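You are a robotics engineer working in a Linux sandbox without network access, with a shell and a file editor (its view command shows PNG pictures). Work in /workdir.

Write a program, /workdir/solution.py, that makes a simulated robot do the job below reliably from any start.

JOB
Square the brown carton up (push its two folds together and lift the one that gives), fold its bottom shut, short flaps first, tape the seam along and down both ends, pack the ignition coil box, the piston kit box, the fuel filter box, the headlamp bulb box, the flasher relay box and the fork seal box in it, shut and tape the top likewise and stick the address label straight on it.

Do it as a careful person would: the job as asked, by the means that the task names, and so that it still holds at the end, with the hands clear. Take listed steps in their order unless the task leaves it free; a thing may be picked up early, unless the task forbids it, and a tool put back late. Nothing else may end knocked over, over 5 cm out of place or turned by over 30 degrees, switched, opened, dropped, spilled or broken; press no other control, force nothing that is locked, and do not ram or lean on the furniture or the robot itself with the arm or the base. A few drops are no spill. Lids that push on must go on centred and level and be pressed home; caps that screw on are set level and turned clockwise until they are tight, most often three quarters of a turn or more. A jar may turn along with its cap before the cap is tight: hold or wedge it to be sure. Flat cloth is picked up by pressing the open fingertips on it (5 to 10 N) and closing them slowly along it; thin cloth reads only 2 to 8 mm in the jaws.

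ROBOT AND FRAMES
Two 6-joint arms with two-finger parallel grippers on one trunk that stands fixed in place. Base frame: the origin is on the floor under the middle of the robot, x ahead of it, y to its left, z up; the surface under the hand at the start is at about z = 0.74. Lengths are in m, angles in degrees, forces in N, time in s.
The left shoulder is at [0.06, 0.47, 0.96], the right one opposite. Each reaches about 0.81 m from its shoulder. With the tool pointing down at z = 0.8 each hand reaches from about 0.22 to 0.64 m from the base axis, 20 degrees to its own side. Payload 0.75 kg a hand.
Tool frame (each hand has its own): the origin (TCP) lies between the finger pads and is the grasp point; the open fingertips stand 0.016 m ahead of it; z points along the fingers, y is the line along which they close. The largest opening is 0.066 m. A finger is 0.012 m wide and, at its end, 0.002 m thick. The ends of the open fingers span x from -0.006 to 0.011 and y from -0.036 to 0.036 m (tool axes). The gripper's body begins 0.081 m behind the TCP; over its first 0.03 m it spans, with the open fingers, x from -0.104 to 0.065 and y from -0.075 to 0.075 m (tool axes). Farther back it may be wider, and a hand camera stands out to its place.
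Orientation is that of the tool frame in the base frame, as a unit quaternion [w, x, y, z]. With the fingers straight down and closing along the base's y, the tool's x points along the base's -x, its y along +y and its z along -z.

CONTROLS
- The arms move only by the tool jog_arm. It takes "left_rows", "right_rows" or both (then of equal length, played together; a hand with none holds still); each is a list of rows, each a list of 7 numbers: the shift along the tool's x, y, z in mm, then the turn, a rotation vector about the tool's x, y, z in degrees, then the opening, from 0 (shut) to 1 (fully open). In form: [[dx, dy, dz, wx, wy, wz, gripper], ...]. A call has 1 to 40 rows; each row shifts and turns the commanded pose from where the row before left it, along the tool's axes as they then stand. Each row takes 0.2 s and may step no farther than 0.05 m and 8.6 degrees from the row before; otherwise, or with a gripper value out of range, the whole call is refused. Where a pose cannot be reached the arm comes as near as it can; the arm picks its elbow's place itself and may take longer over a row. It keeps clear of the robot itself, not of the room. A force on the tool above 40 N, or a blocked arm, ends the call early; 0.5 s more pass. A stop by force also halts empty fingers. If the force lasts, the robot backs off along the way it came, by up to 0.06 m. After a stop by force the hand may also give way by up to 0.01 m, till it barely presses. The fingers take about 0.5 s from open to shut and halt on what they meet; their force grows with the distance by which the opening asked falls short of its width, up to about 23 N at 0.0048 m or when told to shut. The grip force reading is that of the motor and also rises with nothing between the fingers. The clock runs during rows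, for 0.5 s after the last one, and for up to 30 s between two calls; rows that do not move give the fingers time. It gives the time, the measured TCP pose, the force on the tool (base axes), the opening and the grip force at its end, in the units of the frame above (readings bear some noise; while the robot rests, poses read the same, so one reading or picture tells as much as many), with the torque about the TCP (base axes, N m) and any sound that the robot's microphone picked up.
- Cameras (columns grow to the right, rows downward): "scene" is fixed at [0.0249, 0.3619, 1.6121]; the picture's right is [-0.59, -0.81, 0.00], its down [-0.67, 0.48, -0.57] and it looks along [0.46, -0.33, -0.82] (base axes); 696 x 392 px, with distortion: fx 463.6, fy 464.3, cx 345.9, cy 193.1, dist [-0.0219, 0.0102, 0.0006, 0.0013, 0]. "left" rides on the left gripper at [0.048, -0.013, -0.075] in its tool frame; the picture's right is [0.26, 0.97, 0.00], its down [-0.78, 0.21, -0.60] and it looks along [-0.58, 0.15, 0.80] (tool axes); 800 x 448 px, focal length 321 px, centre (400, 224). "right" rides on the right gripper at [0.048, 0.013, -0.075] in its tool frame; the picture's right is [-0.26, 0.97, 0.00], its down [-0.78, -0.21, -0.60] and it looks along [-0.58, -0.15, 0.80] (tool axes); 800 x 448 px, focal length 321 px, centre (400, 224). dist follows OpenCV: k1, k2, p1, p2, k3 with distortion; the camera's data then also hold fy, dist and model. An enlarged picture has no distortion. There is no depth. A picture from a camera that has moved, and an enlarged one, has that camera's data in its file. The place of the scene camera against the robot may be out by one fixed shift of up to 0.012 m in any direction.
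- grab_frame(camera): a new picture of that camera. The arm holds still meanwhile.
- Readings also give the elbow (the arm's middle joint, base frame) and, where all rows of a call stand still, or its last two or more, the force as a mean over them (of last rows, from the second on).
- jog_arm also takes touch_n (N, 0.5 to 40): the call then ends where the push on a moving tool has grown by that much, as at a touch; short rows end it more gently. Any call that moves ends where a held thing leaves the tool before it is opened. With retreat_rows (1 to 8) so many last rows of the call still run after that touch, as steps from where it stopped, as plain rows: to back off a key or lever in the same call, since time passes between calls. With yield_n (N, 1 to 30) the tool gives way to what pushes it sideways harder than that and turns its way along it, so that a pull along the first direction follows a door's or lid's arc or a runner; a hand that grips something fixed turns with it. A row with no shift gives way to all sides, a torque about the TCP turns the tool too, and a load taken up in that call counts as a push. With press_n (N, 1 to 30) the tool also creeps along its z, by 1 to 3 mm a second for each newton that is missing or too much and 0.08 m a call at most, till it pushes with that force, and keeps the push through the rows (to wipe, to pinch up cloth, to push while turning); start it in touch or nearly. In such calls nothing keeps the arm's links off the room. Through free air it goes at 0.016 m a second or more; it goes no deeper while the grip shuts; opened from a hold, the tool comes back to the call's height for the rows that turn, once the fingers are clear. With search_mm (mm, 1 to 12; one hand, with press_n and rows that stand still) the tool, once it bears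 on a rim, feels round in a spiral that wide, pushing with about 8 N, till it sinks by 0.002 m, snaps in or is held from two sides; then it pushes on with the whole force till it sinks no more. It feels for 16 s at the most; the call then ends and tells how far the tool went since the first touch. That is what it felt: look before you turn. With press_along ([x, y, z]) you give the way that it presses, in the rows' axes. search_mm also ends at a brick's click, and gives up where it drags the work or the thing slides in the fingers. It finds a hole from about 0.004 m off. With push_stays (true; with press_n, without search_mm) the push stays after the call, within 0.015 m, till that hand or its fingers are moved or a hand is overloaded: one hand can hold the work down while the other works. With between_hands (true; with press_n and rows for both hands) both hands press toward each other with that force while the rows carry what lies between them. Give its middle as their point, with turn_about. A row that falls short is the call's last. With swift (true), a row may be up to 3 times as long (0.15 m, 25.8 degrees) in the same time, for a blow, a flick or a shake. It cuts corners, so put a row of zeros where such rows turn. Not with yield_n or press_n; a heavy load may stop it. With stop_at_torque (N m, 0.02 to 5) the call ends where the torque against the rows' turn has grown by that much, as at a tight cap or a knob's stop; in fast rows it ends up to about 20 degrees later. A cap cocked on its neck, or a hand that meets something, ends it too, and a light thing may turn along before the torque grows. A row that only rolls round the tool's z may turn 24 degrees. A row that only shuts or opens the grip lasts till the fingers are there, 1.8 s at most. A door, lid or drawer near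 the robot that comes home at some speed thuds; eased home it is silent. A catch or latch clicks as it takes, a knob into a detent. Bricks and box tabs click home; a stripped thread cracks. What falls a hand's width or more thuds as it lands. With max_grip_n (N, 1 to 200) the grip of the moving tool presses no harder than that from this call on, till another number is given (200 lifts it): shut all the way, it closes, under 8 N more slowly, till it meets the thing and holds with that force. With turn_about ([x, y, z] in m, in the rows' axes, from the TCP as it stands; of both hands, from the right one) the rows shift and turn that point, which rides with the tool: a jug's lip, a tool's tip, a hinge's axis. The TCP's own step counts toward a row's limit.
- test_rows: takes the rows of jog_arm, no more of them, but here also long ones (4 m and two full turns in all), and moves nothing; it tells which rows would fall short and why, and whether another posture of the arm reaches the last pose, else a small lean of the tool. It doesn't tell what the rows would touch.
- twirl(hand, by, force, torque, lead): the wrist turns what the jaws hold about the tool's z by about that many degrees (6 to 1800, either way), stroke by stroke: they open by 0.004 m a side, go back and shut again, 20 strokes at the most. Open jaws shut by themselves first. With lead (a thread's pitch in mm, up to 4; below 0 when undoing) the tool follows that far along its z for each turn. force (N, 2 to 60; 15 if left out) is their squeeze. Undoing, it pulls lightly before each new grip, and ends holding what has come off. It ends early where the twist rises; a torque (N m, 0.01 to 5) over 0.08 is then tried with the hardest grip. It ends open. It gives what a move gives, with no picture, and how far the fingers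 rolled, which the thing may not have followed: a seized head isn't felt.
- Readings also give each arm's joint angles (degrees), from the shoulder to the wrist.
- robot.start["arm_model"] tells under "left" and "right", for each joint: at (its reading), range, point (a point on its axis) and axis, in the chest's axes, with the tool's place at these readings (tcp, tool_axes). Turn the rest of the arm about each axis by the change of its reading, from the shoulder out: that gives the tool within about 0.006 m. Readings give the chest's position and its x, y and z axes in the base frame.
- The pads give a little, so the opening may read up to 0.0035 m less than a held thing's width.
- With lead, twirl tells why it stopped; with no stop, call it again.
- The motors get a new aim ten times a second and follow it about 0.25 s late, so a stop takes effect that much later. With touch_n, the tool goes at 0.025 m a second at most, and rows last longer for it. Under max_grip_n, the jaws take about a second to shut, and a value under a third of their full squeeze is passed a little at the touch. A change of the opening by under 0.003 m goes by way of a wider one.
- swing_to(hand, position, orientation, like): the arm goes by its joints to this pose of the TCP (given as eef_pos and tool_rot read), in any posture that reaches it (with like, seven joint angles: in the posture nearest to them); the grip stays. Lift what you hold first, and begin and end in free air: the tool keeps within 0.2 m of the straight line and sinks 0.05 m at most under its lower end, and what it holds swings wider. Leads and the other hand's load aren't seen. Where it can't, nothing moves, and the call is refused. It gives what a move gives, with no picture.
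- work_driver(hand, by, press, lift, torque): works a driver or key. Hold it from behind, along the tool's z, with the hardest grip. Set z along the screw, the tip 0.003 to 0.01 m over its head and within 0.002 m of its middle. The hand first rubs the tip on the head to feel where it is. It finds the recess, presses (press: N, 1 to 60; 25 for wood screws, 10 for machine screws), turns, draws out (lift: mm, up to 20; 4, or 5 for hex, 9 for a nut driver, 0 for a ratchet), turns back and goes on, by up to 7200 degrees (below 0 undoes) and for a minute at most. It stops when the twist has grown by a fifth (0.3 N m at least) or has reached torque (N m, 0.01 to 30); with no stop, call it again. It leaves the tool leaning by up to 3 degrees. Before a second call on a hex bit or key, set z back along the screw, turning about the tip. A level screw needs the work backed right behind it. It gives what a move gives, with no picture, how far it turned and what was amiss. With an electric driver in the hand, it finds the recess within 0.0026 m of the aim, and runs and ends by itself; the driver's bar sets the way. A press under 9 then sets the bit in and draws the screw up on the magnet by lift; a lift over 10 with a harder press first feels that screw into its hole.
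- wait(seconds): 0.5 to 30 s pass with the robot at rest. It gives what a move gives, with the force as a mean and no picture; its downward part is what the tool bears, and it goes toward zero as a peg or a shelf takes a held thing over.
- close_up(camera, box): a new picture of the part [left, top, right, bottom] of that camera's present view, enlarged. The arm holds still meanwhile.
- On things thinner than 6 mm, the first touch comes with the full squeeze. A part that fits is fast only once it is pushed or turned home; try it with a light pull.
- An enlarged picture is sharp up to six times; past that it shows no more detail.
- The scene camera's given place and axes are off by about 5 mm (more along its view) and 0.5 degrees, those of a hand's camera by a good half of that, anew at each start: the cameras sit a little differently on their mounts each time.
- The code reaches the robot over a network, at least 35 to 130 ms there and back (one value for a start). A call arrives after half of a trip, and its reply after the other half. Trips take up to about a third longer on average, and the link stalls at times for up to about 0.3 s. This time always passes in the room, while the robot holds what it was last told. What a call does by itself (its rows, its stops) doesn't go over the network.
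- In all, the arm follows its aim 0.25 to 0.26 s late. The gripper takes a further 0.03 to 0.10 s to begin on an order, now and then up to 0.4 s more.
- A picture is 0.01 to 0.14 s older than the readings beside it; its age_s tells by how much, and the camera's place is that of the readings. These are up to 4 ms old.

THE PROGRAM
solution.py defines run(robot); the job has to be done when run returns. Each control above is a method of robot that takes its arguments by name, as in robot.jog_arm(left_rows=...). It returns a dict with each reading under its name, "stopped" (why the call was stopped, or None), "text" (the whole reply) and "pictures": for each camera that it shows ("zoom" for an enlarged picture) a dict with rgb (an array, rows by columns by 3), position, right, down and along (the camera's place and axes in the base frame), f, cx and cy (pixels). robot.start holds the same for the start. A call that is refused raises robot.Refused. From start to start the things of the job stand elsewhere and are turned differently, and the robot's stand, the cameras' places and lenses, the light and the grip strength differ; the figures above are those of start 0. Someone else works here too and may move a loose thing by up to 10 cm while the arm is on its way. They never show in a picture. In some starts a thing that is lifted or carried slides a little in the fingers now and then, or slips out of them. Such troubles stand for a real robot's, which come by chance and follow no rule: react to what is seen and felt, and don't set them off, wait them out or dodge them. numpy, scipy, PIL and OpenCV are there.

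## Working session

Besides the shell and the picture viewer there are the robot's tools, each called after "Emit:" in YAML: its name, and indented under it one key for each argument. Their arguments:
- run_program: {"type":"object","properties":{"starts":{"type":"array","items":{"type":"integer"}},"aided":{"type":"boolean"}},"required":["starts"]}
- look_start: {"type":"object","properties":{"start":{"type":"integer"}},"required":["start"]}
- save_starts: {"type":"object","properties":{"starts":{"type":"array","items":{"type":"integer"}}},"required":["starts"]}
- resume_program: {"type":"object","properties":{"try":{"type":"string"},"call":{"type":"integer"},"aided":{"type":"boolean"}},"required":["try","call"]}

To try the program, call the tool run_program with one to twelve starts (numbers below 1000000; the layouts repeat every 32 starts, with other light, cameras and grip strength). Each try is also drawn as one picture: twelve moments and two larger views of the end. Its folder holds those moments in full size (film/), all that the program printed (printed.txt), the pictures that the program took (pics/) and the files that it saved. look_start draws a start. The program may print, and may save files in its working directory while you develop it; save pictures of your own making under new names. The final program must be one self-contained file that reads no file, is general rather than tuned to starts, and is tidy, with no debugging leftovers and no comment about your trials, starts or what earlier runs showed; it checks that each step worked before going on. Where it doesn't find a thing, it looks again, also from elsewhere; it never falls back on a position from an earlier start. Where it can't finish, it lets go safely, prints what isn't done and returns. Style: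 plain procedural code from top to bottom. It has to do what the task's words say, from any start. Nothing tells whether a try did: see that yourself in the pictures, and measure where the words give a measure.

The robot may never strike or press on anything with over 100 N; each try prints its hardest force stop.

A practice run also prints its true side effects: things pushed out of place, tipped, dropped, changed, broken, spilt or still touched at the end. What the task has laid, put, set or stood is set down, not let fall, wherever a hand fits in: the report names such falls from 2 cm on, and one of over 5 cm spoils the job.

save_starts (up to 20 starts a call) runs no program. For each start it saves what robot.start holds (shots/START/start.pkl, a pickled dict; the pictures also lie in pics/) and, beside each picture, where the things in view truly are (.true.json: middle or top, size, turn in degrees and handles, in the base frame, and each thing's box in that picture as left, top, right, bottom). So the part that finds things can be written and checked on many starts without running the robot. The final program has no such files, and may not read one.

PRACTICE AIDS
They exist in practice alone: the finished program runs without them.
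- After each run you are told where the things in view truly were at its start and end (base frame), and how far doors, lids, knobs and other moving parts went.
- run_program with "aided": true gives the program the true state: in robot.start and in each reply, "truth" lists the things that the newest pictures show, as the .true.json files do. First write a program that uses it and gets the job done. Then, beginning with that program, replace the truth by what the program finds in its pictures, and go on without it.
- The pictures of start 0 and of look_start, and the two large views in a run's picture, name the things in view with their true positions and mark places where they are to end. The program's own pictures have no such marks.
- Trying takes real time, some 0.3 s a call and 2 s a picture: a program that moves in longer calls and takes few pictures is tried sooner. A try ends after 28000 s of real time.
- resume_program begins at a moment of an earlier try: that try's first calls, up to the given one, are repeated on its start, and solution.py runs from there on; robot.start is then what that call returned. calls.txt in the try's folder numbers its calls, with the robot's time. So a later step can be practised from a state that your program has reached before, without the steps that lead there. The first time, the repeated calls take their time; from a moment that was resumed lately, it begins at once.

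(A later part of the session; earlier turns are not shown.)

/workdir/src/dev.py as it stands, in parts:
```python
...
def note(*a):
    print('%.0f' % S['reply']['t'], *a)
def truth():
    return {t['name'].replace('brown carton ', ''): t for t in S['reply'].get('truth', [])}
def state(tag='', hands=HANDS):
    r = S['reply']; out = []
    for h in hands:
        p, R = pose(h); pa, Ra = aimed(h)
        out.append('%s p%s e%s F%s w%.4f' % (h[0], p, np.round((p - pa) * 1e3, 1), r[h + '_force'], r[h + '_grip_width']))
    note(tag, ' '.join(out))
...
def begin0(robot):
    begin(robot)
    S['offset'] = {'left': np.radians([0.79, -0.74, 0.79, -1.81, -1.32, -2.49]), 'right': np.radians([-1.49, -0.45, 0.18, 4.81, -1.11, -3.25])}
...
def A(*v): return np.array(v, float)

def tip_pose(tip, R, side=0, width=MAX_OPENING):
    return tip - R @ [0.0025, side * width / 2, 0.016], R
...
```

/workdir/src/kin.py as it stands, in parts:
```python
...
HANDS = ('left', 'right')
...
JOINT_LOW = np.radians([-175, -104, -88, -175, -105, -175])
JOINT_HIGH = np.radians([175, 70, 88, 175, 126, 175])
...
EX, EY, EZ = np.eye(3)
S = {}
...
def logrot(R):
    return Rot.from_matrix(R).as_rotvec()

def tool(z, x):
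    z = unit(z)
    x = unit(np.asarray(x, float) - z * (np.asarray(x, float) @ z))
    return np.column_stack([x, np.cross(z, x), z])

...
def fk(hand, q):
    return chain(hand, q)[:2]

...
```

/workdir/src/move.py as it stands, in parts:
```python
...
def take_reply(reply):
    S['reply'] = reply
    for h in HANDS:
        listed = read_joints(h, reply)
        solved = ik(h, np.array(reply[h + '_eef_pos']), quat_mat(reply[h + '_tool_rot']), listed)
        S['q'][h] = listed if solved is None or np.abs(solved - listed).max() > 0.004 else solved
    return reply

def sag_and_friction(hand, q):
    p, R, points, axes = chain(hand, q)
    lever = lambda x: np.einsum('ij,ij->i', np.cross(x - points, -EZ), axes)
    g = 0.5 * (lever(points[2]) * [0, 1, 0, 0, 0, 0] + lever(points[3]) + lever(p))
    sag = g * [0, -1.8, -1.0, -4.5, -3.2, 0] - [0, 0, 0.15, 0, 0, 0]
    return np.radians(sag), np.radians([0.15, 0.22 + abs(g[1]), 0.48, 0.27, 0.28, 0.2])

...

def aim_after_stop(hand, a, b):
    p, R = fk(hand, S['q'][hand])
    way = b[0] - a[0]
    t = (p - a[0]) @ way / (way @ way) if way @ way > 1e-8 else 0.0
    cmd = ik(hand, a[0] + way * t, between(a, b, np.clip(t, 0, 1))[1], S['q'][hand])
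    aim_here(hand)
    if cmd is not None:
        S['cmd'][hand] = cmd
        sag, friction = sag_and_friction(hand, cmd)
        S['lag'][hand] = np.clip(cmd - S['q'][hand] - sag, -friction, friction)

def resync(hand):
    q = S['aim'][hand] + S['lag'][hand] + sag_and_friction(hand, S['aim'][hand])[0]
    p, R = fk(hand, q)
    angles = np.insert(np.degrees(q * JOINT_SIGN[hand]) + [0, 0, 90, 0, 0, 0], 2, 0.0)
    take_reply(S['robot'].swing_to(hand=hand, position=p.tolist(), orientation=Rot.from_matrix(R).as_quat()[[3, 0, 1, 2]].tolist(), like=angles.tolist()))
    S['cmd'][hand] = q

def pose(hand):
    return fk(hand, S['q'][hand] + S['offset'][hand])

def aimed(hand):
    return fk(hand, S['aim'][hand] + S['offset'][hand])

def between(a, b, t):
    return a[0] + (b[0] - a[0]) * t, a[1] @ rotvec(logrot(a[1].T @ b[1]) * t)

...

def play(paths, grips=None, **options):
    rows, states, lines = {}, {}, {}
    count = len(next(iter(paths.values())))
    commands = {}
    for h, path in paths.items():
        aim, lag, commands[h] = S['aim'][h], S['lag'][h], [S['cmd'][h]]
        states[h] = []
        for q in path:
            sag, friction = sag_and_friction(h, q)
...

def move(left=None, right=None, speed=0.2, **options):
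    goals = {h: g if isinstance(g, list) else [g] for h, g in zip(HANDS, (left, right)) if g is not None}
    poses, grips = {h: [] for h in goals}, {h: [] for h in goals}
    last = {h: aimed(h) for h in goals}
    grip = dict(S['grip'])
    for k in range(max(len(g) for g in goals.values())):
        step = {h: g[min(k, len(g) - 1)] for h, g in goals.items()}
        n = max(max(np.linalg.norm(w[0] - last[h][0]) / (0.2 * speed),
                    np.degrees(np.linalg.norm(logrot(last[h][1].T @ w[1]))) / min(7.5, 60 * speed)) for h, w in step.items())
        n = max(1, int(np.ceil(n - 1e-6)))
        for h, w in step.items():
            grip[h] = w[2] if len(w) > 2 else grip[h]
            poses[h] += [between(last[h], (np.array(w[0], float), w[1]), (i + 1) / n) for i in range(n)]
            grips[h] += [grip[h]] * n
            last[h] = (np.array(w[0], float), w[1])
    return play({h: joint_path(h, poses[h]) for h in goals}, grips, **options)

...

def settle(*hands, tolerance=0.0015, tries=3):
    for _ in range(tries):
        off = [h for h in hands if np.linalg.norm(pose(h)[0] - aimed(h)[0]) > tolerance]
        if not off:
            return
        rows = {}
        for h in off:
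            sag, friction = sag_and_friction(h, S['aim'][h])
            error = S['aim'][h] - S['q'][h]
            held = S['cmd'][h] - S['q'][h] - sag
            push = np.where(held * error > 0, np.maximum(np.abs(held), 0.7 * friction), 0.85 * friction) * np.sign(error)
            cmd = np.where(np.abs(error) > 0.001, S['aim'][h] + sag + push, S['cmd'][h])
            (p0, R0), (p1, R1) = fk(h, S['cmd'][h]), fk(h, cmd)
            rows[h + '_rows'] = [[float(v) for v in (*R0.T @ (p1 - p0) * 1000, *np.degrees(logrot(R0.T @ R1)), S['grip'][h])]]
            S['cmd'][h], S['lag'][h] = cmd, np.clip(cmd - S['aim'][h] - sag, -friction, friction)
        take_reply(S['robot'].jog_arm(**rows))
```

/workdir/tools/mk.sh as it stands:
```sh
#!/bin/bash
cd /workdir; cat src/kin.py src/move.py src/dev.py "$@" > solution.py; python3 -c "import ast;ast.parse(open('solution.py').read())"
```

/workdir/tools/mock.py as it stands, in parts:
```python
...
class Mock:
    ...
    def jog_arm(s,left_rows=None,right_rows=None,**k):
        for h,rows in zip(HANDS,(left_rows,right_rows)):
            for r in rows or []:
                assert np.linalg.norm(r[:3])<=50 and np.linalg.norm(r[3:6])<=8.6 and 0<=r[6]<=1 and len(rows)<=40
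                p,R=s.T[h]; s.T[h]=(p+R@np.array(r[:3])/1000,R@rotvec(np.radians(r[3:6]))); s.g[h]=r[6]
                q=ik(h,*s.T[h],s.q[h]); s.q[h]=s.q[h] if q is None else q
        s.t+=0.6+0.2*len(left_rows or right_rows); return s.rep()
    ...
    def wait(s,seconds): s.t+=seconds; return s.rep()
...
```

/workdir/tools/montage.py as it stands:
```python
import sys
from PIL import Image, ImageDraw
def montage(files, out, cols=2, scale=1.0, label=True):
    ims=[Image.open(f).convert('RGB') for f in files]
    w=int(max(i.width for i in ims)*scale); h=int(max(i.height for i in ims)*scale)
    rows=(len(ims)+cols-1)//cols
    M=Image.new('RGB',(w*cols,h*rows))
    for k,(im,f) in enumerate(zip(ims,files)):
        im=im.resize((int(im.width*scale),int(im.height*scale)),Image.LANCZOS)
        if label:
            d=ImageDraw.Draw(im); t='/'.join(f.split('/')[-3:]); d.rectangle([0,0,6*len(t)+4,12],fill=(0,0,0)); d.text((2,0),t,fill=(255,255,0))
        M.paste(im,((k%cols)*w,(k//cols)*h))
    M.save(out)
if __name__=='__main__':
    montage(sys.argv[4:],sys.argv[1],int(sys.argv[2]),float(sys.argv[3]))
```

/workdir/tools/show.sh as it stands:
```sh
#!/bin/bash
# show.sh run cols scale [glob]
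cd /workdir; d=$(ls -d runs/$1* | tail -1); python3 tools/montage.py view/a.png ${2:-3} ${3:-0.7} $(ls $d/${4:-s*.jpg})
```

Emit:
run_program:
  starts: [0]
  aided: true

```text
start 0: the program ran to its end; ended at 44 s after 32 calls; force stops 1, the hardest at 40 N; side effects: post gun was pushed out of place; picture: runs/013_start0/film.png
truly, at the start (base frame, m): brown carton middle [0.494, 0.052, 0.742], turned -93.0 degrees; ignition coil box middle [0.557, 0.345, 0.764], turned -90.0 degrees; brown carton inside top [0.45, 0.055, 0.818], turned -93.0 degrees; piston kit box middle [0.37, 0.365, 0.765], turned -88.0 degrees; fuel filter box middle [0.462, 0.358, 0.762], turned -95.0 degrees; headlamp bulb box middle [0.458, 0.248, 0.763], turned -89.0 degrees; flasher relay box middle [0.552, 0.235, 0.763], turned -96.0 degrees; fork seal box middle [0.366, 0.259, 0.756], turned -94.0 degrees; address label middle [0.454, -0.464, 0.815], turned -107.0 degrees; brown carton back bottom flap middle [0.396, -0.092, 0.751], turned to 0.0 degrees (shut 90.0, open 0.0); order tray middle [0.46, 0.303, 0.746], turned -92.0 degrees; brown carton front bottom flap middle [0.405, 0.057, 0.742], turned to 0.0 degrees (shut 90.0, open 0.0); brown carton left bottom flap middle [0.411, 0.092, 0.748], turned to 0.0 degrees (shut 90.0, open 0.0); new pad pin middle [0.537, 0.508, 0.766], turned 35.0 degrees; brown carton back wall middle [0.485, -0.098, 0.751], turned to 178.0 degrees (shut 90.0, open 0.0); brown carton left wall middle [0.496, 0.087, 0.748], turned to 2.0 degrees (shut 90.0, open 0.0)
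truly, at the end (base frame, m): brown carton middle [0.494, 0.052, 0.742], turned -93.0 degrees; ignition coil box middle [0.557, 0.345, 0.764], turned -90.0 degrees; brown carton inside top [0.45, 0.054, 0.818], turned -93.0 degrees; piston kit box middle [0.37, 0.365, 0.765], turned -88.0 degrees; fuel filter box middle [0.462, 0.358, 0.762], turned -95.0 degrees; headlamp bulb box middle [0.458, 0.248, 0.763], turned -89.0 degrees; flasher relay box middle [0.552, 0.235, 0.763], turned -96.0 degrees; fork seal box middle [0.366, 0.259, 0.756], turned -94.0 degrees; address label middle [0.454, -0.464, 0.815], turned -107.0 degrees; brown carton left wall middle [0.497, 0.087, 0.748], turned to 2.0 degrees (shut 90.0, open 0.0); brown carton left bottom flap middle [0.412, 0.092, 0.748], turned to 0.0 degrees (shut 90.0, open 0.0); brown carton left top flap middle [0.581, 0.082, 0.748], turned to 0.0 degrees (shut 90.0, open 0.0); brown carton front bottom flap middle [0.406, 0.057, 0.742], turned to 0.0 degrees (shut 90.0, open 0.0); brown carton front top flap middle [0.583, 0.046, 0.742], turned to 0.0 degrees (shut 90.0, open 0.0); brown carton back wall middle [0.485, -0.098, 0.751], turned to 178.0 degrees (shut 90.0, open 0.0); brown carton back bottom flap middle [0.397, -0.093, 0.751], turned to 0.0 degrees (shut 90.0, open 0.0)
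truly, parts that move: brown carton back bottom flap turns from 90 (shut) to 0 (open) degrees: 0 at the start, 0 to 0 on the way, 0 at the end; brown carton front bottom flap turns from 90 (shut) to 0 (open) degrees: 0 at the start, 0 to 0 on the way, 0 at the end; brown carton left bottom flap turns from 90 (shut) to 0 (open) degrees: 0 at the start, 0 to 0 on the way, 0 at the end; brown carton back wall turns from 90 (shut) to 0 (open) degrees: 178 at the start, 178 to 178 on the way, 178 at the end; brown carton left wall turns from 90 (shut) to 0 (open) degrees: 2 at the start, 2 to 2 on the way, 2 at the end; brown carton left top flap turns from 90 (shut) to 0 (open) degrees: 0 at the start, 0 to 0 on the way, 0 at the end; brown carton back top flap turns from 90 (shut) to 0 (open) degrees: 0 at the start, 0 to 0 on the way, 0 at the end; brown carton front top flap turns from 90 (shut) to 0 (open) degrees: 0 at the start, 0 to 0 on the way, 0 at the end
.3] F[-3.5, -1.6, -0.5] w0.0659
19 near l p[0.502 0.175 0.788] e[ 2.  -0.7 11.8] F[0.8, -0.1, 1.9] w0.0661 r p[ 0.495 -0.189  0.818] e[11.   6.3 31.7] F[-4.7, -2.9, 23.5] w0.0644
20 low l p[0.502 0.175 0.77 ] e[ 1.7 -0.3  9.2] F[-2.1, 0.9, 1.3] w0.0661 r p[ 0.498 -0.177  0.815] e[14.9 17.8 43.6] F[-1.5, 2.2, 27.2] w0.0629
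23 settled l p[0.5   0.175 0.763] e[ 0.  -0.   1.5] F[2.8, -1.5, -0.2] w0.0661 r p[ 0.484 -0.193  0.773] e[0.7 1.8 1.4] F[1.2, 0.9, 0.9] w0.0662
25 push l p[0.499 0.169 0.769] e[-1.1  3.2  7.8] F[-0.5, 1.9, -1.2] w0.0661 r p[ 0.509 -0.152  0.846] e[24.8 31.6 74.4] F[-0.7, -0.3, -1.5] w0.0662
25    carton ([0.494, 0.052, 0.742], -93.0, 0) {'lw': 2.0, 'bw': 178.0, 'lbf': 0.0, 'ltf': 0.0, 'btf': 0.0, 'fbf': 0.0}
26 push l p[0.499 0.168 0.769] e[-1.   3.5  8.5] F[-2.7, 1.1, -1.6] w0.0661 r p[ 0.508 -0.147  0.849] e[24.  32.7 77.3] F[-1.0, -0.7, -1.4] w0.0662
26    carton ([0.494, 0.052, 0.742], -93.0, 0) {'lw': 2.0, 'bw': 178.0, 'lbf': 0.0, 'ltf': 0.0, 'btf': 0.0, 'fbf': 0.0}
27 arc 10 l p[0.5   0.165 0.772] e[-0.   2.1 10.5] F[-3.0, 2.3, 0.5] w0.0661 r p[ 0.506 -0.149  0.883] e[21.8 30.1 86. ] F[5.4, 3.2, -1.9] w0.0662
27    carton ([0.494, 0.052, 0.742], -93.0, 0) {'lw': 2.0, 'lbf': 0.0, 'ltf': 0.0, 'bw': 178.0, 'fbf': 0.0, 'ftf': 0.0}
30 arc 30 l p[0.502 0.152 0.78 ] e[ 2.3  0.2 17.1] F[5.8, -4.4, -2.8] w0.0661 r p[ 0.499 -0.153  0.931] e[14.8 24.9 85.4] F[5.0, 2.8, -1.4] w0.0662
30    carton ([0.494, 0.052, 0.742], -93.0, 0) {'lw': 2.0, 'lbf': 0.0, 'ltf': 0.0, 'fbf': 0.0, 'ftf': 0.0, 'bw': 178.0}
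32 arc 60 l p[0.501 0.123 0.787] e[ 3.3  0.8 17.5] F[5.7, -3.7, -2.0] w0.0661 r p[ 0.492 -0.149  0.987] e[ 6.7 18.7 86.7] F[5.1, 2.2, 0.2] w0.0662
32    carton ([0.494, 0.052, 0.742], -93.0, 0) {'lw': 2.0, 'lbf': 0.0, 'ltf': 0.0, 'fbf': 0.0, 'ftf': 0.0, 'bw': 178.0}
34 arc 90 l p[0.496 0.078 0.796] e[ 1.1  0.7 19. ] F[-0.5, -1.0, 1.2] w0.0661 r p[ 0.49  -0.134  1.012] e[ 4.2 16.9 92.1] F[0.4, 0.5, 1.2] w0.0662
34    carton ([0.494, 0.052, 0.742], -93.0, 0) {'lw': 2.0, 'lbf': 0.0, 'ltf': 0.0, 'fbf': 0.0, 'ftf': 0.0, 'bw': 178.0, 'bbf': 0.0}
38 release l p[0.497 0.078 0.797] e[ 1.4  0.2 19.2] F[1.0, 0.3, 0.4] w0.0661 r p[ 0.469 -0.196  1.153] e[-17.6  -1.7  80.9] F[1.2, 0.5, -1.3] w0.0662
38    carton ([0.494, 0.052, 0.742], -93.0, 0) {'lw': 2.0, 'lbf': 0.0, 'ltf': 0.0, 'fbf': 0.0, 'ftf': 0.0, 'bw': 178.0, 'bbf': 0.0}
44    carton ([0.494, 0.052, 0.742], -93.0, 0) {'lw': 2.0, 'lbf': 0.0, 'ltf': 0.0, 'fbf': 0.0, 'ftf': 0.0, 'bw': 178.0, 'bbf': 0.0}
```

```bash
cd /workdir; head -20 runs/013_start0/printed.txt | cut -c1-220; cat runs/013_start0/calls.txt | head -20
```

```text
4 above l p[0.491 0.101 0.816] e[-2.5 -1.  -0.1] F[-3.5, 3.6, 0.9] w0.0661 r p[ 0.482 -0.15   0.816] e[ 1.3 -2.3 -0.3] F[0.7, 0.3, 1.0] w0.0659
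5 near l p[0.491 0.101 0.78 ] e[-2.2 -0.9 -0.6] F[0.5, -1.1, 1.7] w0.0661 r p[ 0.482 -0.15   0.815] e[ 1.5 -2.3 -0.8] F[0.7, 0.0, 1.3] w0.0659
6 stopped stopped in row 4 (left hand): the force on the tool changed by as much as was asked; the commanded pose now li
6 touch l p[0.492 0.1   0.771] e[0. 0. 0.] F[-0.7, 1.1, 1.5] w0.0660
7 near l p[0.492 0.1   0.771] e[-0.  -0.   0.1] F[-0.1, 0.6, 0.9] w0.0660 r p[ 0.484 -0.148  0.786] e[ 3.5 -0.2  5. ] F[-0.2, 1.3, 1.3] w0.0659
9 stopped stopped in row 6 (right hand): the force on the tool changed by as much as was asked; the commanded pose now l
9 touch r p[ 0.485 -0.148  0.772] e[0. 0. 0.] F[-0.7, -0.9, 2.1] w0.0658
10 pressed l p[0.493 0.1   0.772] e[0.1 0.2 3.2] F[-2.0, 2.9, -0.8] w0.0661 r p[ 0.486 -0.147  0.773] e[1.3 1.1 4.5] F[-3.8, -3.3, 1.3] w0.0659
13 slid l p[0.369 0.098 0.779] e[ 1.5 -2.7 10.3] F[2.4, -4.4, -2.7] w0.0661 r p[ 0.365 -0.143  0.778] e[5.7 4.9 9.2] F[2.4, 3.6, -2.9] w0.0659
14 up l p[0.368 0.099 0.879] e[ 0.5 -1.  10. ] F[-0.3, 0.8, -2.7] w0.0661 r p[ 0.363 -0.144  0.878] e[3.3 4.1 9. ] F[0.2, -0.7, -2.2] w0.0659
14    carton ([0.494, 0.052, 0.742], -93.0, 0) {'lbf': 0.0, 'bbf': 0.0, 'fbf': 0.0, 'lw': 2.0, 'bw': 178.0, 'ltf': 0.0}
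18 above l p[0.502 0.175 0.868] e[ 1.7 -0.4 11.7] F[-5.4, 3.8, 0.0] w0.0661 r p[ 0.488 -0.193  0.877] e[ 4.1  1.8 10.3] F[-3.5, -1.6, -0.5] w0.0659
19 near l p[0.502 0.175 0.788] e[ 2.  -0.7 11.8] F[0.8, -0.1, 1.9] w0.0661 r p[ 0.495 -0.189  0.818] e[11.   6.3 31.7] F[-4.7, -2.9, 23.5] w0.0644
20 low l p[0.502 0.175 0.77 ] e[ 1.7 -0.3  9.2] F[-2.1, 0.9, 1.3] w0.0661 r p[ 0.498 -0.177  0.815] e[14.9 17.8 43.6] F[-1.5, 2.2, 27.2] w0.0629
23 settled l p[0.5   0.175 0.763] e[ 0.  -0.   1.5] F[2.8, -1.5, -0.2] w0.0661 r p[ 0.484 -0.193  0.773] e[0.7 1.8 1.4] F[1.2, 0.9, 0.9] w0.0662
25 push l p[0.499 0.169 0.769] e[-1.1  3.2  7.8] F[-0.5, 1.9, -1.2] w0.0661 r p[ 0.509 -0.152  0.846] e[24.8 31.6 74.4] F[-0.7, -0.3, -1.5] w0.0662
25    carton ([0.494, 0.052, 0.742], -93.0, 0) {'lw': 2.0, 'bw': 178.0, 'lbf': 0.0, 'ltf': 0.0, 'btf': 0.0, 'fbf': 0.0}
26 push l p[0.499 0.168 0.769] e[-1.   3.5  8.5] F[-2.7, 1.1, -1.6] w0.0661 r p[ 0.508 -0.147  0.849] e[24.  32.7 77.3] F[-1.0, -0.7, -1.4] w0.0662
26    carton ([0.494, 0.052, 0.742], -93.0, 0) {'lw': 2.0, 'bw': 178.0, 'lbf': 0.0, 'ltf': 0.0, 'btf': 0.0, 'fbf': 0.0}
27 arc 10 l p[0.5   0.165 0.772] e[-0.   2.1 10.5] F[-3.0, 2.3, 0.5] w0.0661 r p[ 0.506 -0.149  0.883] e[21.8 30.1 86. ] F[5.4, 3.2, -1.9] w0.0662
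1 0.8 s swing_to
2 1.6 s swing_to
3 3.8 s jog_arm
4 4.7 s jog_arm
5 6.2 s jog_arm
6 7.0 s jog_arm
7 8.7 s jog_arm
8 9.6 s jog_arm
9 12.8 s jog_arm
10 14.0 s jog_arm
11 14.1 s grab_frame
12 17.6 s jog_arm
13 18.6 s jog_arm
14 19.8 s jog_arm
15 20.9 s jog_arm
16 22.2 s jog_arm
17 23.1 s jog_arm
18 24.7 s jog_arm
19 24.8 s close_up
20 25.6 s jog_arm
```

```bash
cd /workdir; python3 - <<'E'
s=open('src/move.py').read()
i=s.index('def aim_after_stop'); j=s.index('def resync')
s=s[:i]+s[j:]
i=s.index('def play'); j=s.index('def move')
s=s[:i]+'''def rows_between(hand, a, b, parts=1):
    a, b = fk(hand, a), fk(hand, b)
    poses = [between(a, b, i / parts) for i in range(parts + 1)]
    return [[float(v) for v in (*R0.T @ (p1 - p0) * 1000, *np.degrees(logrot(R0.T @ R1)), S['grip'][hand])] for (p0, R0), (p1, R1) in zip(poses, poses[1:])]

def send(rows, **options):
    total = len(next(iter(rows.values())))
    size = int(np.ceil(total / np.ceil(total / 40)))
    for first in range(0, total, size):
        reply = take_reply(S['robot'].jog_arm(**{h + '_rows': r[first:first + size] for h, r in rows.items()}, **options))
        if reply['stopped']:
            note('stopped', reply['stopped'][:110])
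            S['stop'] = reply
            for h in rows:
                S['aim'][h] = S['q'][h].copy()
            for h in rows:
                resync(h)
            return False
    return True

def play(paths, grips=None, **options):
    commands, rows = {}, {h: [] for h in paths}
    for h, path in paths.items():
        commands[h] = [S['cmd'][h]]
        for q in path:
            sag, friction = sag_and_friction(h, q)
            S['lag'][h] = np.clip(S['lag'][h] + (q - S['aim'][h]) * 3, -friction, friction)
            S['aim'][h] = q
            commands[h].append(np.clip(q + S['lag'][h] + sag, JOINT_LOW, JOINT_HIGH))
        S['cmd'][h] = commands[h][-1]
    for k in range(len(next(iter(paths.values())))):
        steps = [(fk(h, c[k]), fk(h, c[k + 1])) for h, c in commands.items()]
        parts = 1 + int(max(max(np.linalg.norm(b[0] - a[0]) / 0.048, np.degrees(np.linalg.norm(logrot(a[1].T @ b[1]))) / 8.4) for a, b in steps))
        for h in paths:
            if grips and h in grips:
                S['grip'][h] = grips[h][k]
            rows[h] += rows_between(h, commands[h][k], commands[h][k + 1], parts)
    return send(rows, **options)

'''+s[j:]
i=s.index('def settle')
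s=s[:i]+'''def settle(*hands, tolerance=0.0015, tries=3):
    for _ in range(tries):
        off = [h for h in hands if tolerance < np.linalg.norm(pose(h)[0] - aimed(h)[0]) < 0.02]
        if not off:
            return
        rows = {}
        for h in off:
            sag, friction = sag_and_friction(h, S['aim'][h])
            error = S['aim'][h] - S['q'][h]
            held = S['cmd'][h] - S['q'][h] - sag
            push = np.where(held * error > 0, np.maximum(np.abs(held), 0.7 * friction), 0.85 * friction) * np.sign(error)
            cmd = np.where(np.abs(error) > 0.001, S['aim'][h] + sag + push, S['cmd'][h])
            rows[h] = rows_between(h, S['cmd'][h], cmd)
            S['cmd'][h], S['lag'][h] = cmd, np.clip(cmd - S['aim'][h] - sag, -friction, friction)
        if not send(rows):
            return
'''
open('src/move.py','w').write(s)
E
tools/mk.sh exp/e6.py; timeout 100 python3 tools/mock.py
```

```text
mock ok, t=40
```

Emit:
run_program:
  starts: [0]
  aided: true

```text
start 0: the program ran to its end; ended at 44 s after 34 calls; force stops 0; side effects: none; picture: runs/014_start0/film.png
truly, at the start (base frame, m): brown carton middle [0.494, 0.052, 0.742], turned -93.0 degrees; ignition coil box middle [0.557, 0.345, 0.764], turned -90.0 degrees; brown carton inside top [0.45, 0.055, 0.818], turned -93.0 degrees; piston kit box middle [0.37, 0.365, 0.765], turned -88.0 degrees; fuel filter box middle [0.462, 0.358, 0.762], turned -95.0 degrees; headlamp bulb box middle [0.458, 0.248, 0.763], turned -89.0 degrees; flasher relay box middle [0.552, 0.235, 0.763], turned -96.0 degrees; fork seal box middle [0.366, 0.259, 0.756], turned -94.0 degrees; address label middle [0.454, -0.464, 0.815], turned -107.0 degrees; brown carton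 back bottom flap middle [0.396, -0.092, 0.751], turned to 0.0 degrees (shut 90.0, open 0.0); order tray middle [0.46, 0.303, 0.746], turned -92.0 degrees; brown carton front bottom flap middle [0.405, 0.057, 0.742], turned to 0.0 degrees (shut 90.0, open 0.0); brown carton left bottom flap middle [0.411, 0.092, 0.748], turned to 0.0 degrees (shut 90.0, open 0.0); new pad pin middle [0.537, 0.508, 0.766], turned 35.0 degrees; brown carton back wall middle [0.485, -0.098, 0.751], turned to 178.0 degrees (shut 90.0, open 0.0); brown carton left wall middle [0.496, 0.087, 0.748], turned to 2.0 degrees (shut 90.0, open 0.0)
truly, at the end (base frame, m): brown carton middle [0.396, 0.053, 0.742], turned -96.0 degrees; ignition coil box middle [0.557, 0.345, 0.764], turned -90.0 degrees; brown carton inside top [0.351, 0.058, 0.818], turned -96.0 degrees; piston kit box middle [0.37, 0.365, 0.765], turned -88.0 degrees; fuel filter box middle [0.462, 0.358, 0.762], turned -95.0 degrees; headlamp bulb box middle [0.458, 0.248, 0.763], turned -89.0 degrees; flasher relay box middle [0.552, 0.235, 0.763], turned -96.0 degrees; fork seal box middle [0.366, 0.259, 0.756], turned -94.0 degrees; address label middle [0.454, -0.464, 0.815], turned -107.0 degrees; brown carton left wall middle [0.399, 0.088, 0.748], turned to 2.0 degrees (shut 90.0, open 0.0); brown carton left bottom flap middle [0.315, 0.097, 0.748], turned to 0.0 degrees (shut 90.0, open 0.0); brown carton left top flap middle [0.484, 0.079, 0.748], turned to 0.0 degrees (shut 90.0, open 0.0); brown carton front bottom flap middle [0.307, 0.062, 0.742], turned to 0.0 degrees (shut 90.0, open 0.0); brown carton front top flap middle [0.484, 0.043, 0.742], turned to 0.0 degrees (shut 90.0, open 0.0); brown carton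 back wall middle [0.38, -0.096, 0.751], turned to 178.0 degrees (shut 90.0, open 0.0); brown carton back bottom flap middle [0.291, -0.087, 0.751], turned to 0.0 degrees (shut 90.0, open 0.0)
truly, parts that move: brown carton back bottom flap turns from 90 (shut) to 0 (open) degrees: 0 at the start, 0 to 0 on the way, 0 at the end; brown carton front bottom flap turns from 90 (shut) to 0 (open) degrees: 0 at the start, 0 to 0 on the way, 0 at the end; brown carton left bottom flap turns from 90 (shut) to 0 (open) degrees: 0 at the start, 0 to 0 on the way, 0 at the end; brown carton back wall turns from 90 (shut) to 0 (open) degrees: 178 at the start, 178 to 178 on the way, 178 at the end; brown carton left wall turns from 90 (shut) to 0 (open) degrees: 2 at the start, 2 to 2 on the way, 2 at the end; brown carton left top flap turns from 90 (shut) to 0 (open) degrees: 0 at the start, 0 to 0 on the way, 0 at the end; brown carton back top flap turns from 90 (shut) to 0 (open) degrees: 0 at the start, 0 to 0 on the way, 0 at the end; brown carton front top flap turns from 90 (shut) to 0 (open) degrees: 0 at the start, 0 to 0 on the way, 0 at the end
.868] e[-0.5 -0.2  1.4] F[-0.2, 1.4, -0.4] w0.0661
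20 near l p[0.408 0.178 0.781] e[0.3 2.4 5.1] F[1.1, -0.9, 1.2] w0.0659 r p[ 0.372 -0.195  0.788] e[ 0.6 -2.1  1.2] F[0.0, 0.6, 1.2] w0.0661
22 low l p[0.408 0.178 0.765] e[0.3 2.5 3.7] F[-0.2, -0.7, 2.0] w0.0659 r p[ 0.372 -0.195  0.77 ] e[-0.1 -2.  -1.1] F[-0.6, -0.3, 1.2] w0.0661
24 settled l p[0.408 0.176 0.764] e[0.1 0.1 2.9] F[-1.0, 0.4, -1.7] w0.0659 r p[ 0.371 -0.192  0.771] e[-0.6  1.5 -0.1] F[-3.0, -2.2, 0.9] w0.0661
26 push l p[0.407 0.167 0.766] e[-0.3  1.2  4.8] F[-2.1, 3.7, 1.0] w0.0659 r p[ 0.373 -0.182  0.771] e[-0.4 -0.5 -0.4] F[-2.9, -2.2, 1.9] w0.0661
26    carton ([0.395, 0.053, 0.742], -96.0, 0) {'lw': 2.0, 'bw': 178.0, 'lbf': 0.0, 'ltf': 0.0, 'bbf': 0.0, 'btf': 0.0}
27 push l p[0.407 0.166 0.765] e[0.6 1.5 4. ] F[-2.2, 3.2, 1.3] w0.0659 r p[ 0.373 -0.178  0.771] e[-0.8 -0.2  0.1] F[-3.5, -1.0, 0.2] w0.0661
27    carton ([0.395, 0.053, 0.742], -96.0, 0) {'lw': 2.0, 'bw': 178.0, 'lbf': 0.0, 'ltf': 0.0, 'bbf': 0.0, 'btf': 0.0}
28 arc 10 l p[0.407 0.165 0.765] e[0.7 2.1 4. ] F[-2.9, 3.5, 1.4] w0.0659 r p[ 0.373 -0.176  0.796] e[-0.8  0.4 -0.8] F[2.1, 2.0, -4.0] w0.0661
28    carton ([0.396, 0.053, 0.742], -96.0, 0) {'lw': 2.0, 'bw': 178.0, 'lbf': 0.0, 'ltf': 0.0, 'bbf': 0.0, 'btf': 0.0}
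30 arc 30 l p[0.405 0.154 0.767] e[-0.   1.   3.9] F[3.8, -4.5, -3.0] w0.0659 r p[ 0.372 -0.175  0.845] e[-1.1  0.6 -0.9] F[2.3, 2.0, -2.5] w0.0661
30    carton ([0.396, 0.053, 0.742], -96.0, 0) {'lw': 2.0, 'lbf': 0.0, 'ltf': 0.0, 'bw': 178.0, 'fbf': 0.0, 'ftf': 0.0}
33 arc 60 l p[0.404 0.123 0.775] e[1.3 0.7 5.2] F[2.9, -1.7, -0.4] w0.0659 r p[ 0.373 -0.166  0.9  ] e[-1.2 -0.1 -0.9] F[3.9, 2.7, -2.4] w0.0661
33    carton ([0.396, 0.053, 0.742], -96.0, 0) {'lw': 2.0, 'lbf': 0.0, 'ltf': 0.0, 'fbf': 0.0, 'ftf': 0.0, 'bw': 178.0}
35 arc 90 l p[0.397 0.079 0.782] e[-0.6  0.8  4.2] F[-0.1, 0.5, 1.8] w0.0659 r p[ 0.376 -0.148  0.92 ] e[-0.   0.9 -0.3] F[1.0, 0.6, 0.4] w0.0661
35    carton ([0.396, 0.053, 0.742], -96.0, 0) {'lw': 2.0, 'lbf': 0.0, 'ltf': 0.0, 'fbf': 0.0, 'ftf': 0.0, 'bw': 178.0, 'bbf': 0.0}
38 release l p[0.397 0.079 0.781] e[-0.9  1.   3.8] F[-0.9, 0.1, 0.5] w0.0659 r p[ 0.371 -0.209  0.979] e[ 1.  -0.5 -0.6] F[-0.7, -0.4, -2.5] w0.0661
38    carton ([0.396, 0.053, 0.742], -96.0, 0) {'lw': 2.0, 'lbf': 0.0, 'ltf': 0.0, 'fbf': 0.0, 'ftf': 0.0, 'bw': 178.0, 'bbf': 0.0}
44    carton ([0.396, 0.053, 0.742], -96.0, 0) {'lw': 2.0, 'lbf': 0.0, 'ltf': 0.0, 'fbf': 0.0, 'ftf': 0.0, 'bw': 178.0, 'bbf': 0.0}
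```

```bash
cd /workdir; tools/show.sh 014 2 0.9 's0[2345]*.jpg'; head -12 runs/014_start0/printed.txt | cut -c1-200
```

```text
4 above l p[0.491 0.101 0.816] e[-2.5 -1.  -0.1] F[-3.5, 3.6, 0.9] w0.0661 r p[ 0.482 -0.15   0.816] e[ 1.3 -2.3 -0.3] F[0.7, 0.3, 1.0] w0.0659
5 near l p[0.491 0.101 0.78 ] e[-2.2 -0.9 -0.6] F[0.5, -1.1, 1.7] w0.0661 r p[ 0.482 -0.15   0.815] e[ 1.5 -2.3 -0.8] F[0.7, 0.0, 1.3] w0.0659
6 stopped stopped in row 4 (left hand): the force on the tool changed by as much as was asked; the commanded pose now li
7 touch l p[0.493 0.1   0.772] e[ 0.1 -0.2  0.2] F[-3.1, 2.9, 3.1] w0.0660
8 near l p[0.493 0.1   0.772] e[ 0.2 -0.3  0.2] F[-3.1, 3.0, 2.7] w0.0658 r p[ 0.484 -0.148  0.786] e[ 3.8 -0.3  4.9] F[0.6, 0.7, 1.7] w0.0659
10 stopped stopped in row 6 (right hand): the force on the tool changed by as much as was asked; the commanded pose now l
10 touch r p[ 0.485 -0.148  0.772] e[0.2 0.7 0.4] F[-3.2, -1.2, 2.9] w0.0658
11 pressed l p[0.493 0.1   0.773] e[ 0.8 -0.4  4.1] F[-4.1, 4.3, 1.6] w0.0660 r p[ 0.486 -0.148  0.771] e[1.4 0.3 2.5] F[-3.9, -4.5, 4.7] w0.0659
14 slid l p[0.369 0.1   0.774] e[0.9 0.2 4.9] F[3.0, -4.1, -2.6] w0.0659 r p[ 0.362 -0.147  0.77 ] e[1.8 0.9 1.4] F[3.2, 3.6, -0.8] w0.0661
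16 up l p[0.367 0.101 0.873] e[-1.   1.4  4.2] F[0.2, -0.9, -2.3] w0.0659 r p[ 0.359 -0.147  0.869] e[-0.9  1.4 -0.3] F[0.5, 0.3, -2.7] w0.0661
16    carton ([0.395, 0.053, 0.742], -96.0, 0) {'lw': 2.0, 'bw': 178.0, 'lbf': 0.0, 'fbf': 0.0, 'bbf': 0.0, 'btf': 0.0, 'ltf': 0.0}
19 above l p[0.408 0.178 0.86 ] e[0.3 2.  4.2] F[-2.5, 2.2, 0.6] w0.0659 r p[ 0.371 -0.194  0.868] e[-0.5 -0.2  1.4] F[-0.2, 1.4, -0.4] w0.0661
```

View /workdir/view/a.png

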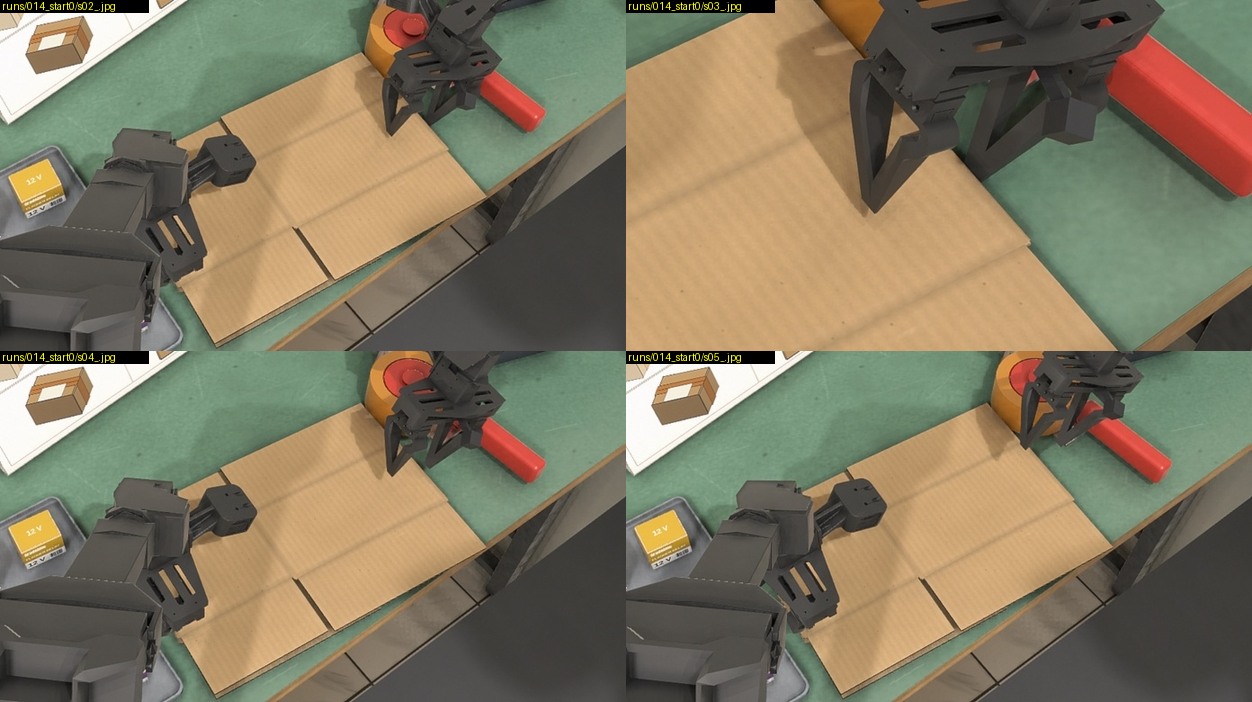

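```bash
cd /workdir; cat > exp/e7.py <<'E'

def frame():
    c = truth()['brown carton']; yaw = np.radians(c['yaw']); u = A(np.cos(yaw), np.sin(yaw), 0)
    return A(*c['centre'][:2], 0.74), u, np.cross(EZ, u)
def probe(tag):
    P = {h: aimed(h) for h in HANDS}
    move(**{h: (P[h][0] + EZ * 0.05, P[h][1]) for h in HANDS}); state(tag + ' up')
    move(**{h: (P[h][0] + EZ * 0.02, P[h][1]) for h in HANDS}, speed=0.05); state(tag + ' down')
def run(robot):
    begin0(robot)
    c, u, v = frame()
    RL = tool([0.35, 0, -1], [-1, 0, 0]); RR = RL
    pl, pr = c - u * 0.05, c + u * 0.2
    for h in HANDS: resync(h)
    print(S['reply']['text'])
    move(left=tip_pose(pl + EZ * 0.03, RL), right=tip_pose(pr + EZ * 0.03, RR)); probe('first')
    move(left=tip_pose(pl - EZ * 0.01, RL), speed=0.02, touch_n=3); print(S['stop']['text']); print(S['reply']['text'])
    probe('after left touch')
    move(right=tip_pose(pr - EZ * 0.01, RL), speed=0.02, touch_n=3)
    probe('after right touch')
    for h in HANDS: resync(h)
    probe('resynced')
    move(left=tip_pose(pl - EZ * 0.01, RL), speed=0.02, touch_n=3)
    move(right=tip_pose(pr - EZ * 0.01, RL), speed=0.02, touch_n=3)
    probe('both touch')
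    for h in HANDS: resync(h)
    probe('resynced')
    move(left=tip_pose(pl + EZ * 0.002, RL), right=tip_pose(pr + EZ * 0.005, RR), speed=0.02); state('pressing')
    take_reply(robot.wait(seconds=3)); state('waited')
    probe('after press')
    move(left=tip_pose(pl + EZ * 0.002, RL), right=tip_pose(pr + EZ * 0.005, RR), speed=0.02); state('pressing')
    for h in HANDS: resync(h)
    state('resync in press')
    probe('after press+sync')
E
tools/mk.sh exp/e7.py
```

```text
(no output)
```

Emit:
run_program:
  starts: [0]
  aided: true

```text
start 0: the program ran to its end; ended at 53 s after 36 calls; force stops 0; side effects: none; picture: runs/015_start0/film.png
truly, at the start (base frame, m): brown carton middle [0.494, 0.052, 0.742], turned -93.0 degrees; ignition coil box middle [0.557, 0.345, 0.764], turned -90.0 degrees; brown carton inside top [0.45, 0.055, 0.818], turned -93.0 degrees; piston kit box middle [0.37, 0.365, 0.765], turned -88.0 degrees; fuel filter box middle [0.462, 0.358, 0.762], turned -95.0 degrees; headlamp bulb box middle [0.458, 0.248, 0.763], turned -89.0 degrees; flasher relay box middle [0.552, 0.235, 0.763], turned -96.0 degrees; fork seal box middle [0.366, 0.259, 0.756], turned -94.0 degrees; address label middle [0.454, -0.464, 0.815], turned -107.0 degrees; brown carton back bottom flap middle [0.396, -0.092, 0.751], turned to 0.0 degrees (shut 90.0, open 0.0); order tray middle [0.46, 0.303, 0.746], turned -92.0 degrees; brown carton front bottom flap middle [0.405, 0.057, 0.742], turned to 0.0 degrees (shut 90.0, open 0.0); brown carton left bottom flap middle [0.411, 0.092, 0.748], turned to 0.0 degrees (shut 90.0, open 0.0); new pad pin middle [0.537, 0.508, 0.766], turned 35.0 degrees; brown carton back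 wall middle [0.485, -0.098, 0.751], turned to 178.0 degrees (shut 90.0, open 0.0); brown carton left wall middle [0.496, 0.087, 0.748], turned to 2.0 degrees (shut 90.0, open 0.0)
truly, at the end (base frame, m): brown carton middle [0.507, 0.048, 0.742], turned -96.0 degrees; ignition coil box middle [0.557, 0.345, 0.764], turned -90.0 degrees; piston kit box middle [0.37, 0.365, 0.765], turned -88.0 degrees; fuel filter box middle [0.462, 0.358, 0.762], turned -95.0 degrees; headlamp bulb box middle [0.458, 0.248, 0.763], turned -89.0 degrees; flasher relay box middle [0.552, 0.235, 0.763], turned -96.0 degrees; address label middle [0.454, -0.464, 0.815], turned -107.0 degrees; brown carton left wall middle [0.511, 0.083, 0.748], turned to 2.0 degrees (shut 90.0, open 0.0); brown carton back wall middle [0.492, -0.101, 0.751], turned to 178.0 degrees (shut 90.0, open 0.0); brown carton left bottom flap middle [0.426, 0.091, 0.748], turned to 0.0 degrees (shut 90.0, open 0.0); brown carton front bottom flap middle [0.419, 0.057, 0.742], turned to 0.1 degrees (shut 90.0, open 0.0); brown carton back bottom flap middle [0.404, -0.093, 0.751], turned to 0.0 degrees (shut 90.0, open 0.0); brown carton left top flap middle [0.595, 0.074, 0.748], turned to 0.0 degrees (shut 90.0, open 0.0); brown carton back top flap middle [0.581, -0.11, 0.751], turned to 0.0 degrees (shut 90.0, open 0.0); red tape gun middle [0.425, -0.278, 0.769], turned 3.0 degrees; brown carton front top flap middle [0.596, 0.039, 0.742], turned to 0.1 degrees (shut 90.0, open 0.0)
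truly, parts that move: brown carton back bottom flap turns from 90 (shut) to 0 (open) degrees: 0 at the start, 0 to 0 on the way, 0 at the end; brown carton front bottom flap turns from 90 (shut) to 0 (open) degrees: 0 at the start, 0 to 0.1 on the way, 0.1 at the end; brown carton left bottom flap turns from 90 (shut) to 0 (open) degrees: 0 at the start, 0 to 0 on the way, 0 at the end; brown carton back wall turns from 90 (shut) to 0 (open) degrees: 178 at the start, 178 to 178 on the way, 178 at the end; brown carton left wall turns from 90 (shut) to 0 (open) degrees: 2 at the start, 2 to 2 on the way, 2 at the end; brown carton left top flap turns from 90 (shut) to 0 (open) degrees: 0 at the start, 0 to 0 on the way, 0 at the end; brown carton back top flap turns from 90 (shut) to 0 (open) degrees: 0 at the start, 0 to 0 on the way, 0 at the end; brown carton front top flap turns from 90 (shut) to 0 (open) degrees: 0 at the start, 0 to 0.1 on the way, 0.1 at the end
1.4] w0.0658 r p[ 0.483 -0.148  0.789] e[-0.5 -1.2 -0.6] F[0.3, 1.2, 1.6] w0.0659
22 resynced up l p[0.493 0.099 0.861] e[-0.6 -1.2 -0.4] F[-0.5, 0.4, -2.4] w0.0658 r p[ 0.483 -0.148  0.839] e[-0.4 -0.4 -0.7] F[-0.2, 0.7, -2.7] w0.0659
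24 resynced down l p[0.494 0.099 0.831] e[ 0.2 -1.  -0.3] F[1.0, -0.3, 2.3] w0.0658 r p[ 0.484 -0.149  0.808] e[ 0.6 -1.7 -1.3] F[0.9, 0.5, 2.2] w0.0659
28 stopped stopped in row 18 (left hand): the force on the tool changed by as much as was asked; the commanded pose now l
32 stopped stopped in row 13 (right hand): the force on the tool changed by as much as was asked; the commanded pose now 
34 both touch up l p[0.493 0.101 0.827] e[-0.8 -1.2  5.4] F[0.8, -0.4, -1.9] w0.0658 r p[ 0.482 -0.144  0.822] e[-0.8  1.2  0.1] F[-0.3, -0.6, -3.5] w0.0659
35 both touch down l p[0.494 0.102 0.797] e[0.6 0.2 5.3] F[0.2, -0.6, 1.9] w0.0658 r p[ 0.482 -0.145  0.792] e[-0.4  1.1  0.2] F[0.4, 1.3, 0.7] w0.0659
37 resynced up l p[0.493 0.102 0.841] e[-0.4 -0.3 -0.4] F[0.3, -0.5, -2.8] w0.0658 r p[ 0.482 -0.144  0.841] e[-1.2  1.3 -0.7] F[-0.1, -0.4, -3.1] w0.0659
39 resynced down l p[0.495 0.103 0.811] e[ 0.8  1.4 -0.1] F[0.8, -0.7, 1.9] w0.0658 r p[ 0.483 -0.146  0.812] e[-0.2 -0.  -0.6] F[1.6, 0.6, 1.4] w0.0659
42 pressing l p[0.498 0.103 0.77 ] e[ 4.8  0.8 12.3] F[-10.2, 10.8, 19.2] w0.0641 r p[ 0.483 -0.147  0.771] e[ 2.2  0.4 10.4] F[-7.8, -5.8, 19.8] w0.0659
46 waited l p[0.501 0.102 0.771] e[ 6.9  0.4 12.6] F[-7.3, 7.6, 16.9] w0.0644 r p[ 0.484 -0.147  0.771] e[ 3.1  0.3 10.5] F[-5.3, -4.8, 17.3] w0.0659
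47 after press up l p[0.494 0.103 0.807] e[ 0.4  1.1 -0.9] F[-0.7, 0.1, -3.1] w0.0659 r p[ 0.48  -0.148  0.811] e[-0.8 -0.2  0.1] F[-0.1, -0.6, -2.6] w0.0659
48 after press down l p[0.495 0.104 0.777] e[ 0.9  1.6 -0.9] F[0.9, -1.2, 1.2] w0.0659 r p[ 0.48  -0.148  0.781] e[-0.2 -0.5  0.1] F[0.7, 0.3, 1.3] w0.0659
50 pressing l p[0.498 0.103 0.77 ] e[ 4.   0.7 12.2] F[-11.5, 12.1, 20.7] w0.0641 r p[ 0.482 -0.149  0.771] e[ 1.5 -1.  10.4] F[-9.0, -8.1, 20.2] w0.0657
51 resync in press l p[0.499 0.103 0.771] e[ 5.5  0.7 12.9] F[-8.5, 9.3, 18.4] w0.0645 r p[ 0.483 -0.149  0.772] e[ 2.2 -1.1 10.6] F[-7.3, -8.0, 19.7] w0.0657
52 after press+sync up l p[0.495 0.102 0.807] e[ 1.7  0.4 -0.7] F[0.0, 0.5, -2.2] w0.0659 r p[ 0.481 -0.148  0.811] e[ 0.7 -0.5 -0.3] F[0.3, -0.9, -3.0] w0.0662
53 after press+sync down l p[0.495 0.103 0.778] e[1.4 1.  0.1] F[0.2, -0.6, 1.3] w0.0659 r p[ 0.481 -0.148  0.78 ] e[ 0.2 -0.2 -0.6] F[0.6, 0.8, 1.8] w0.0662
```

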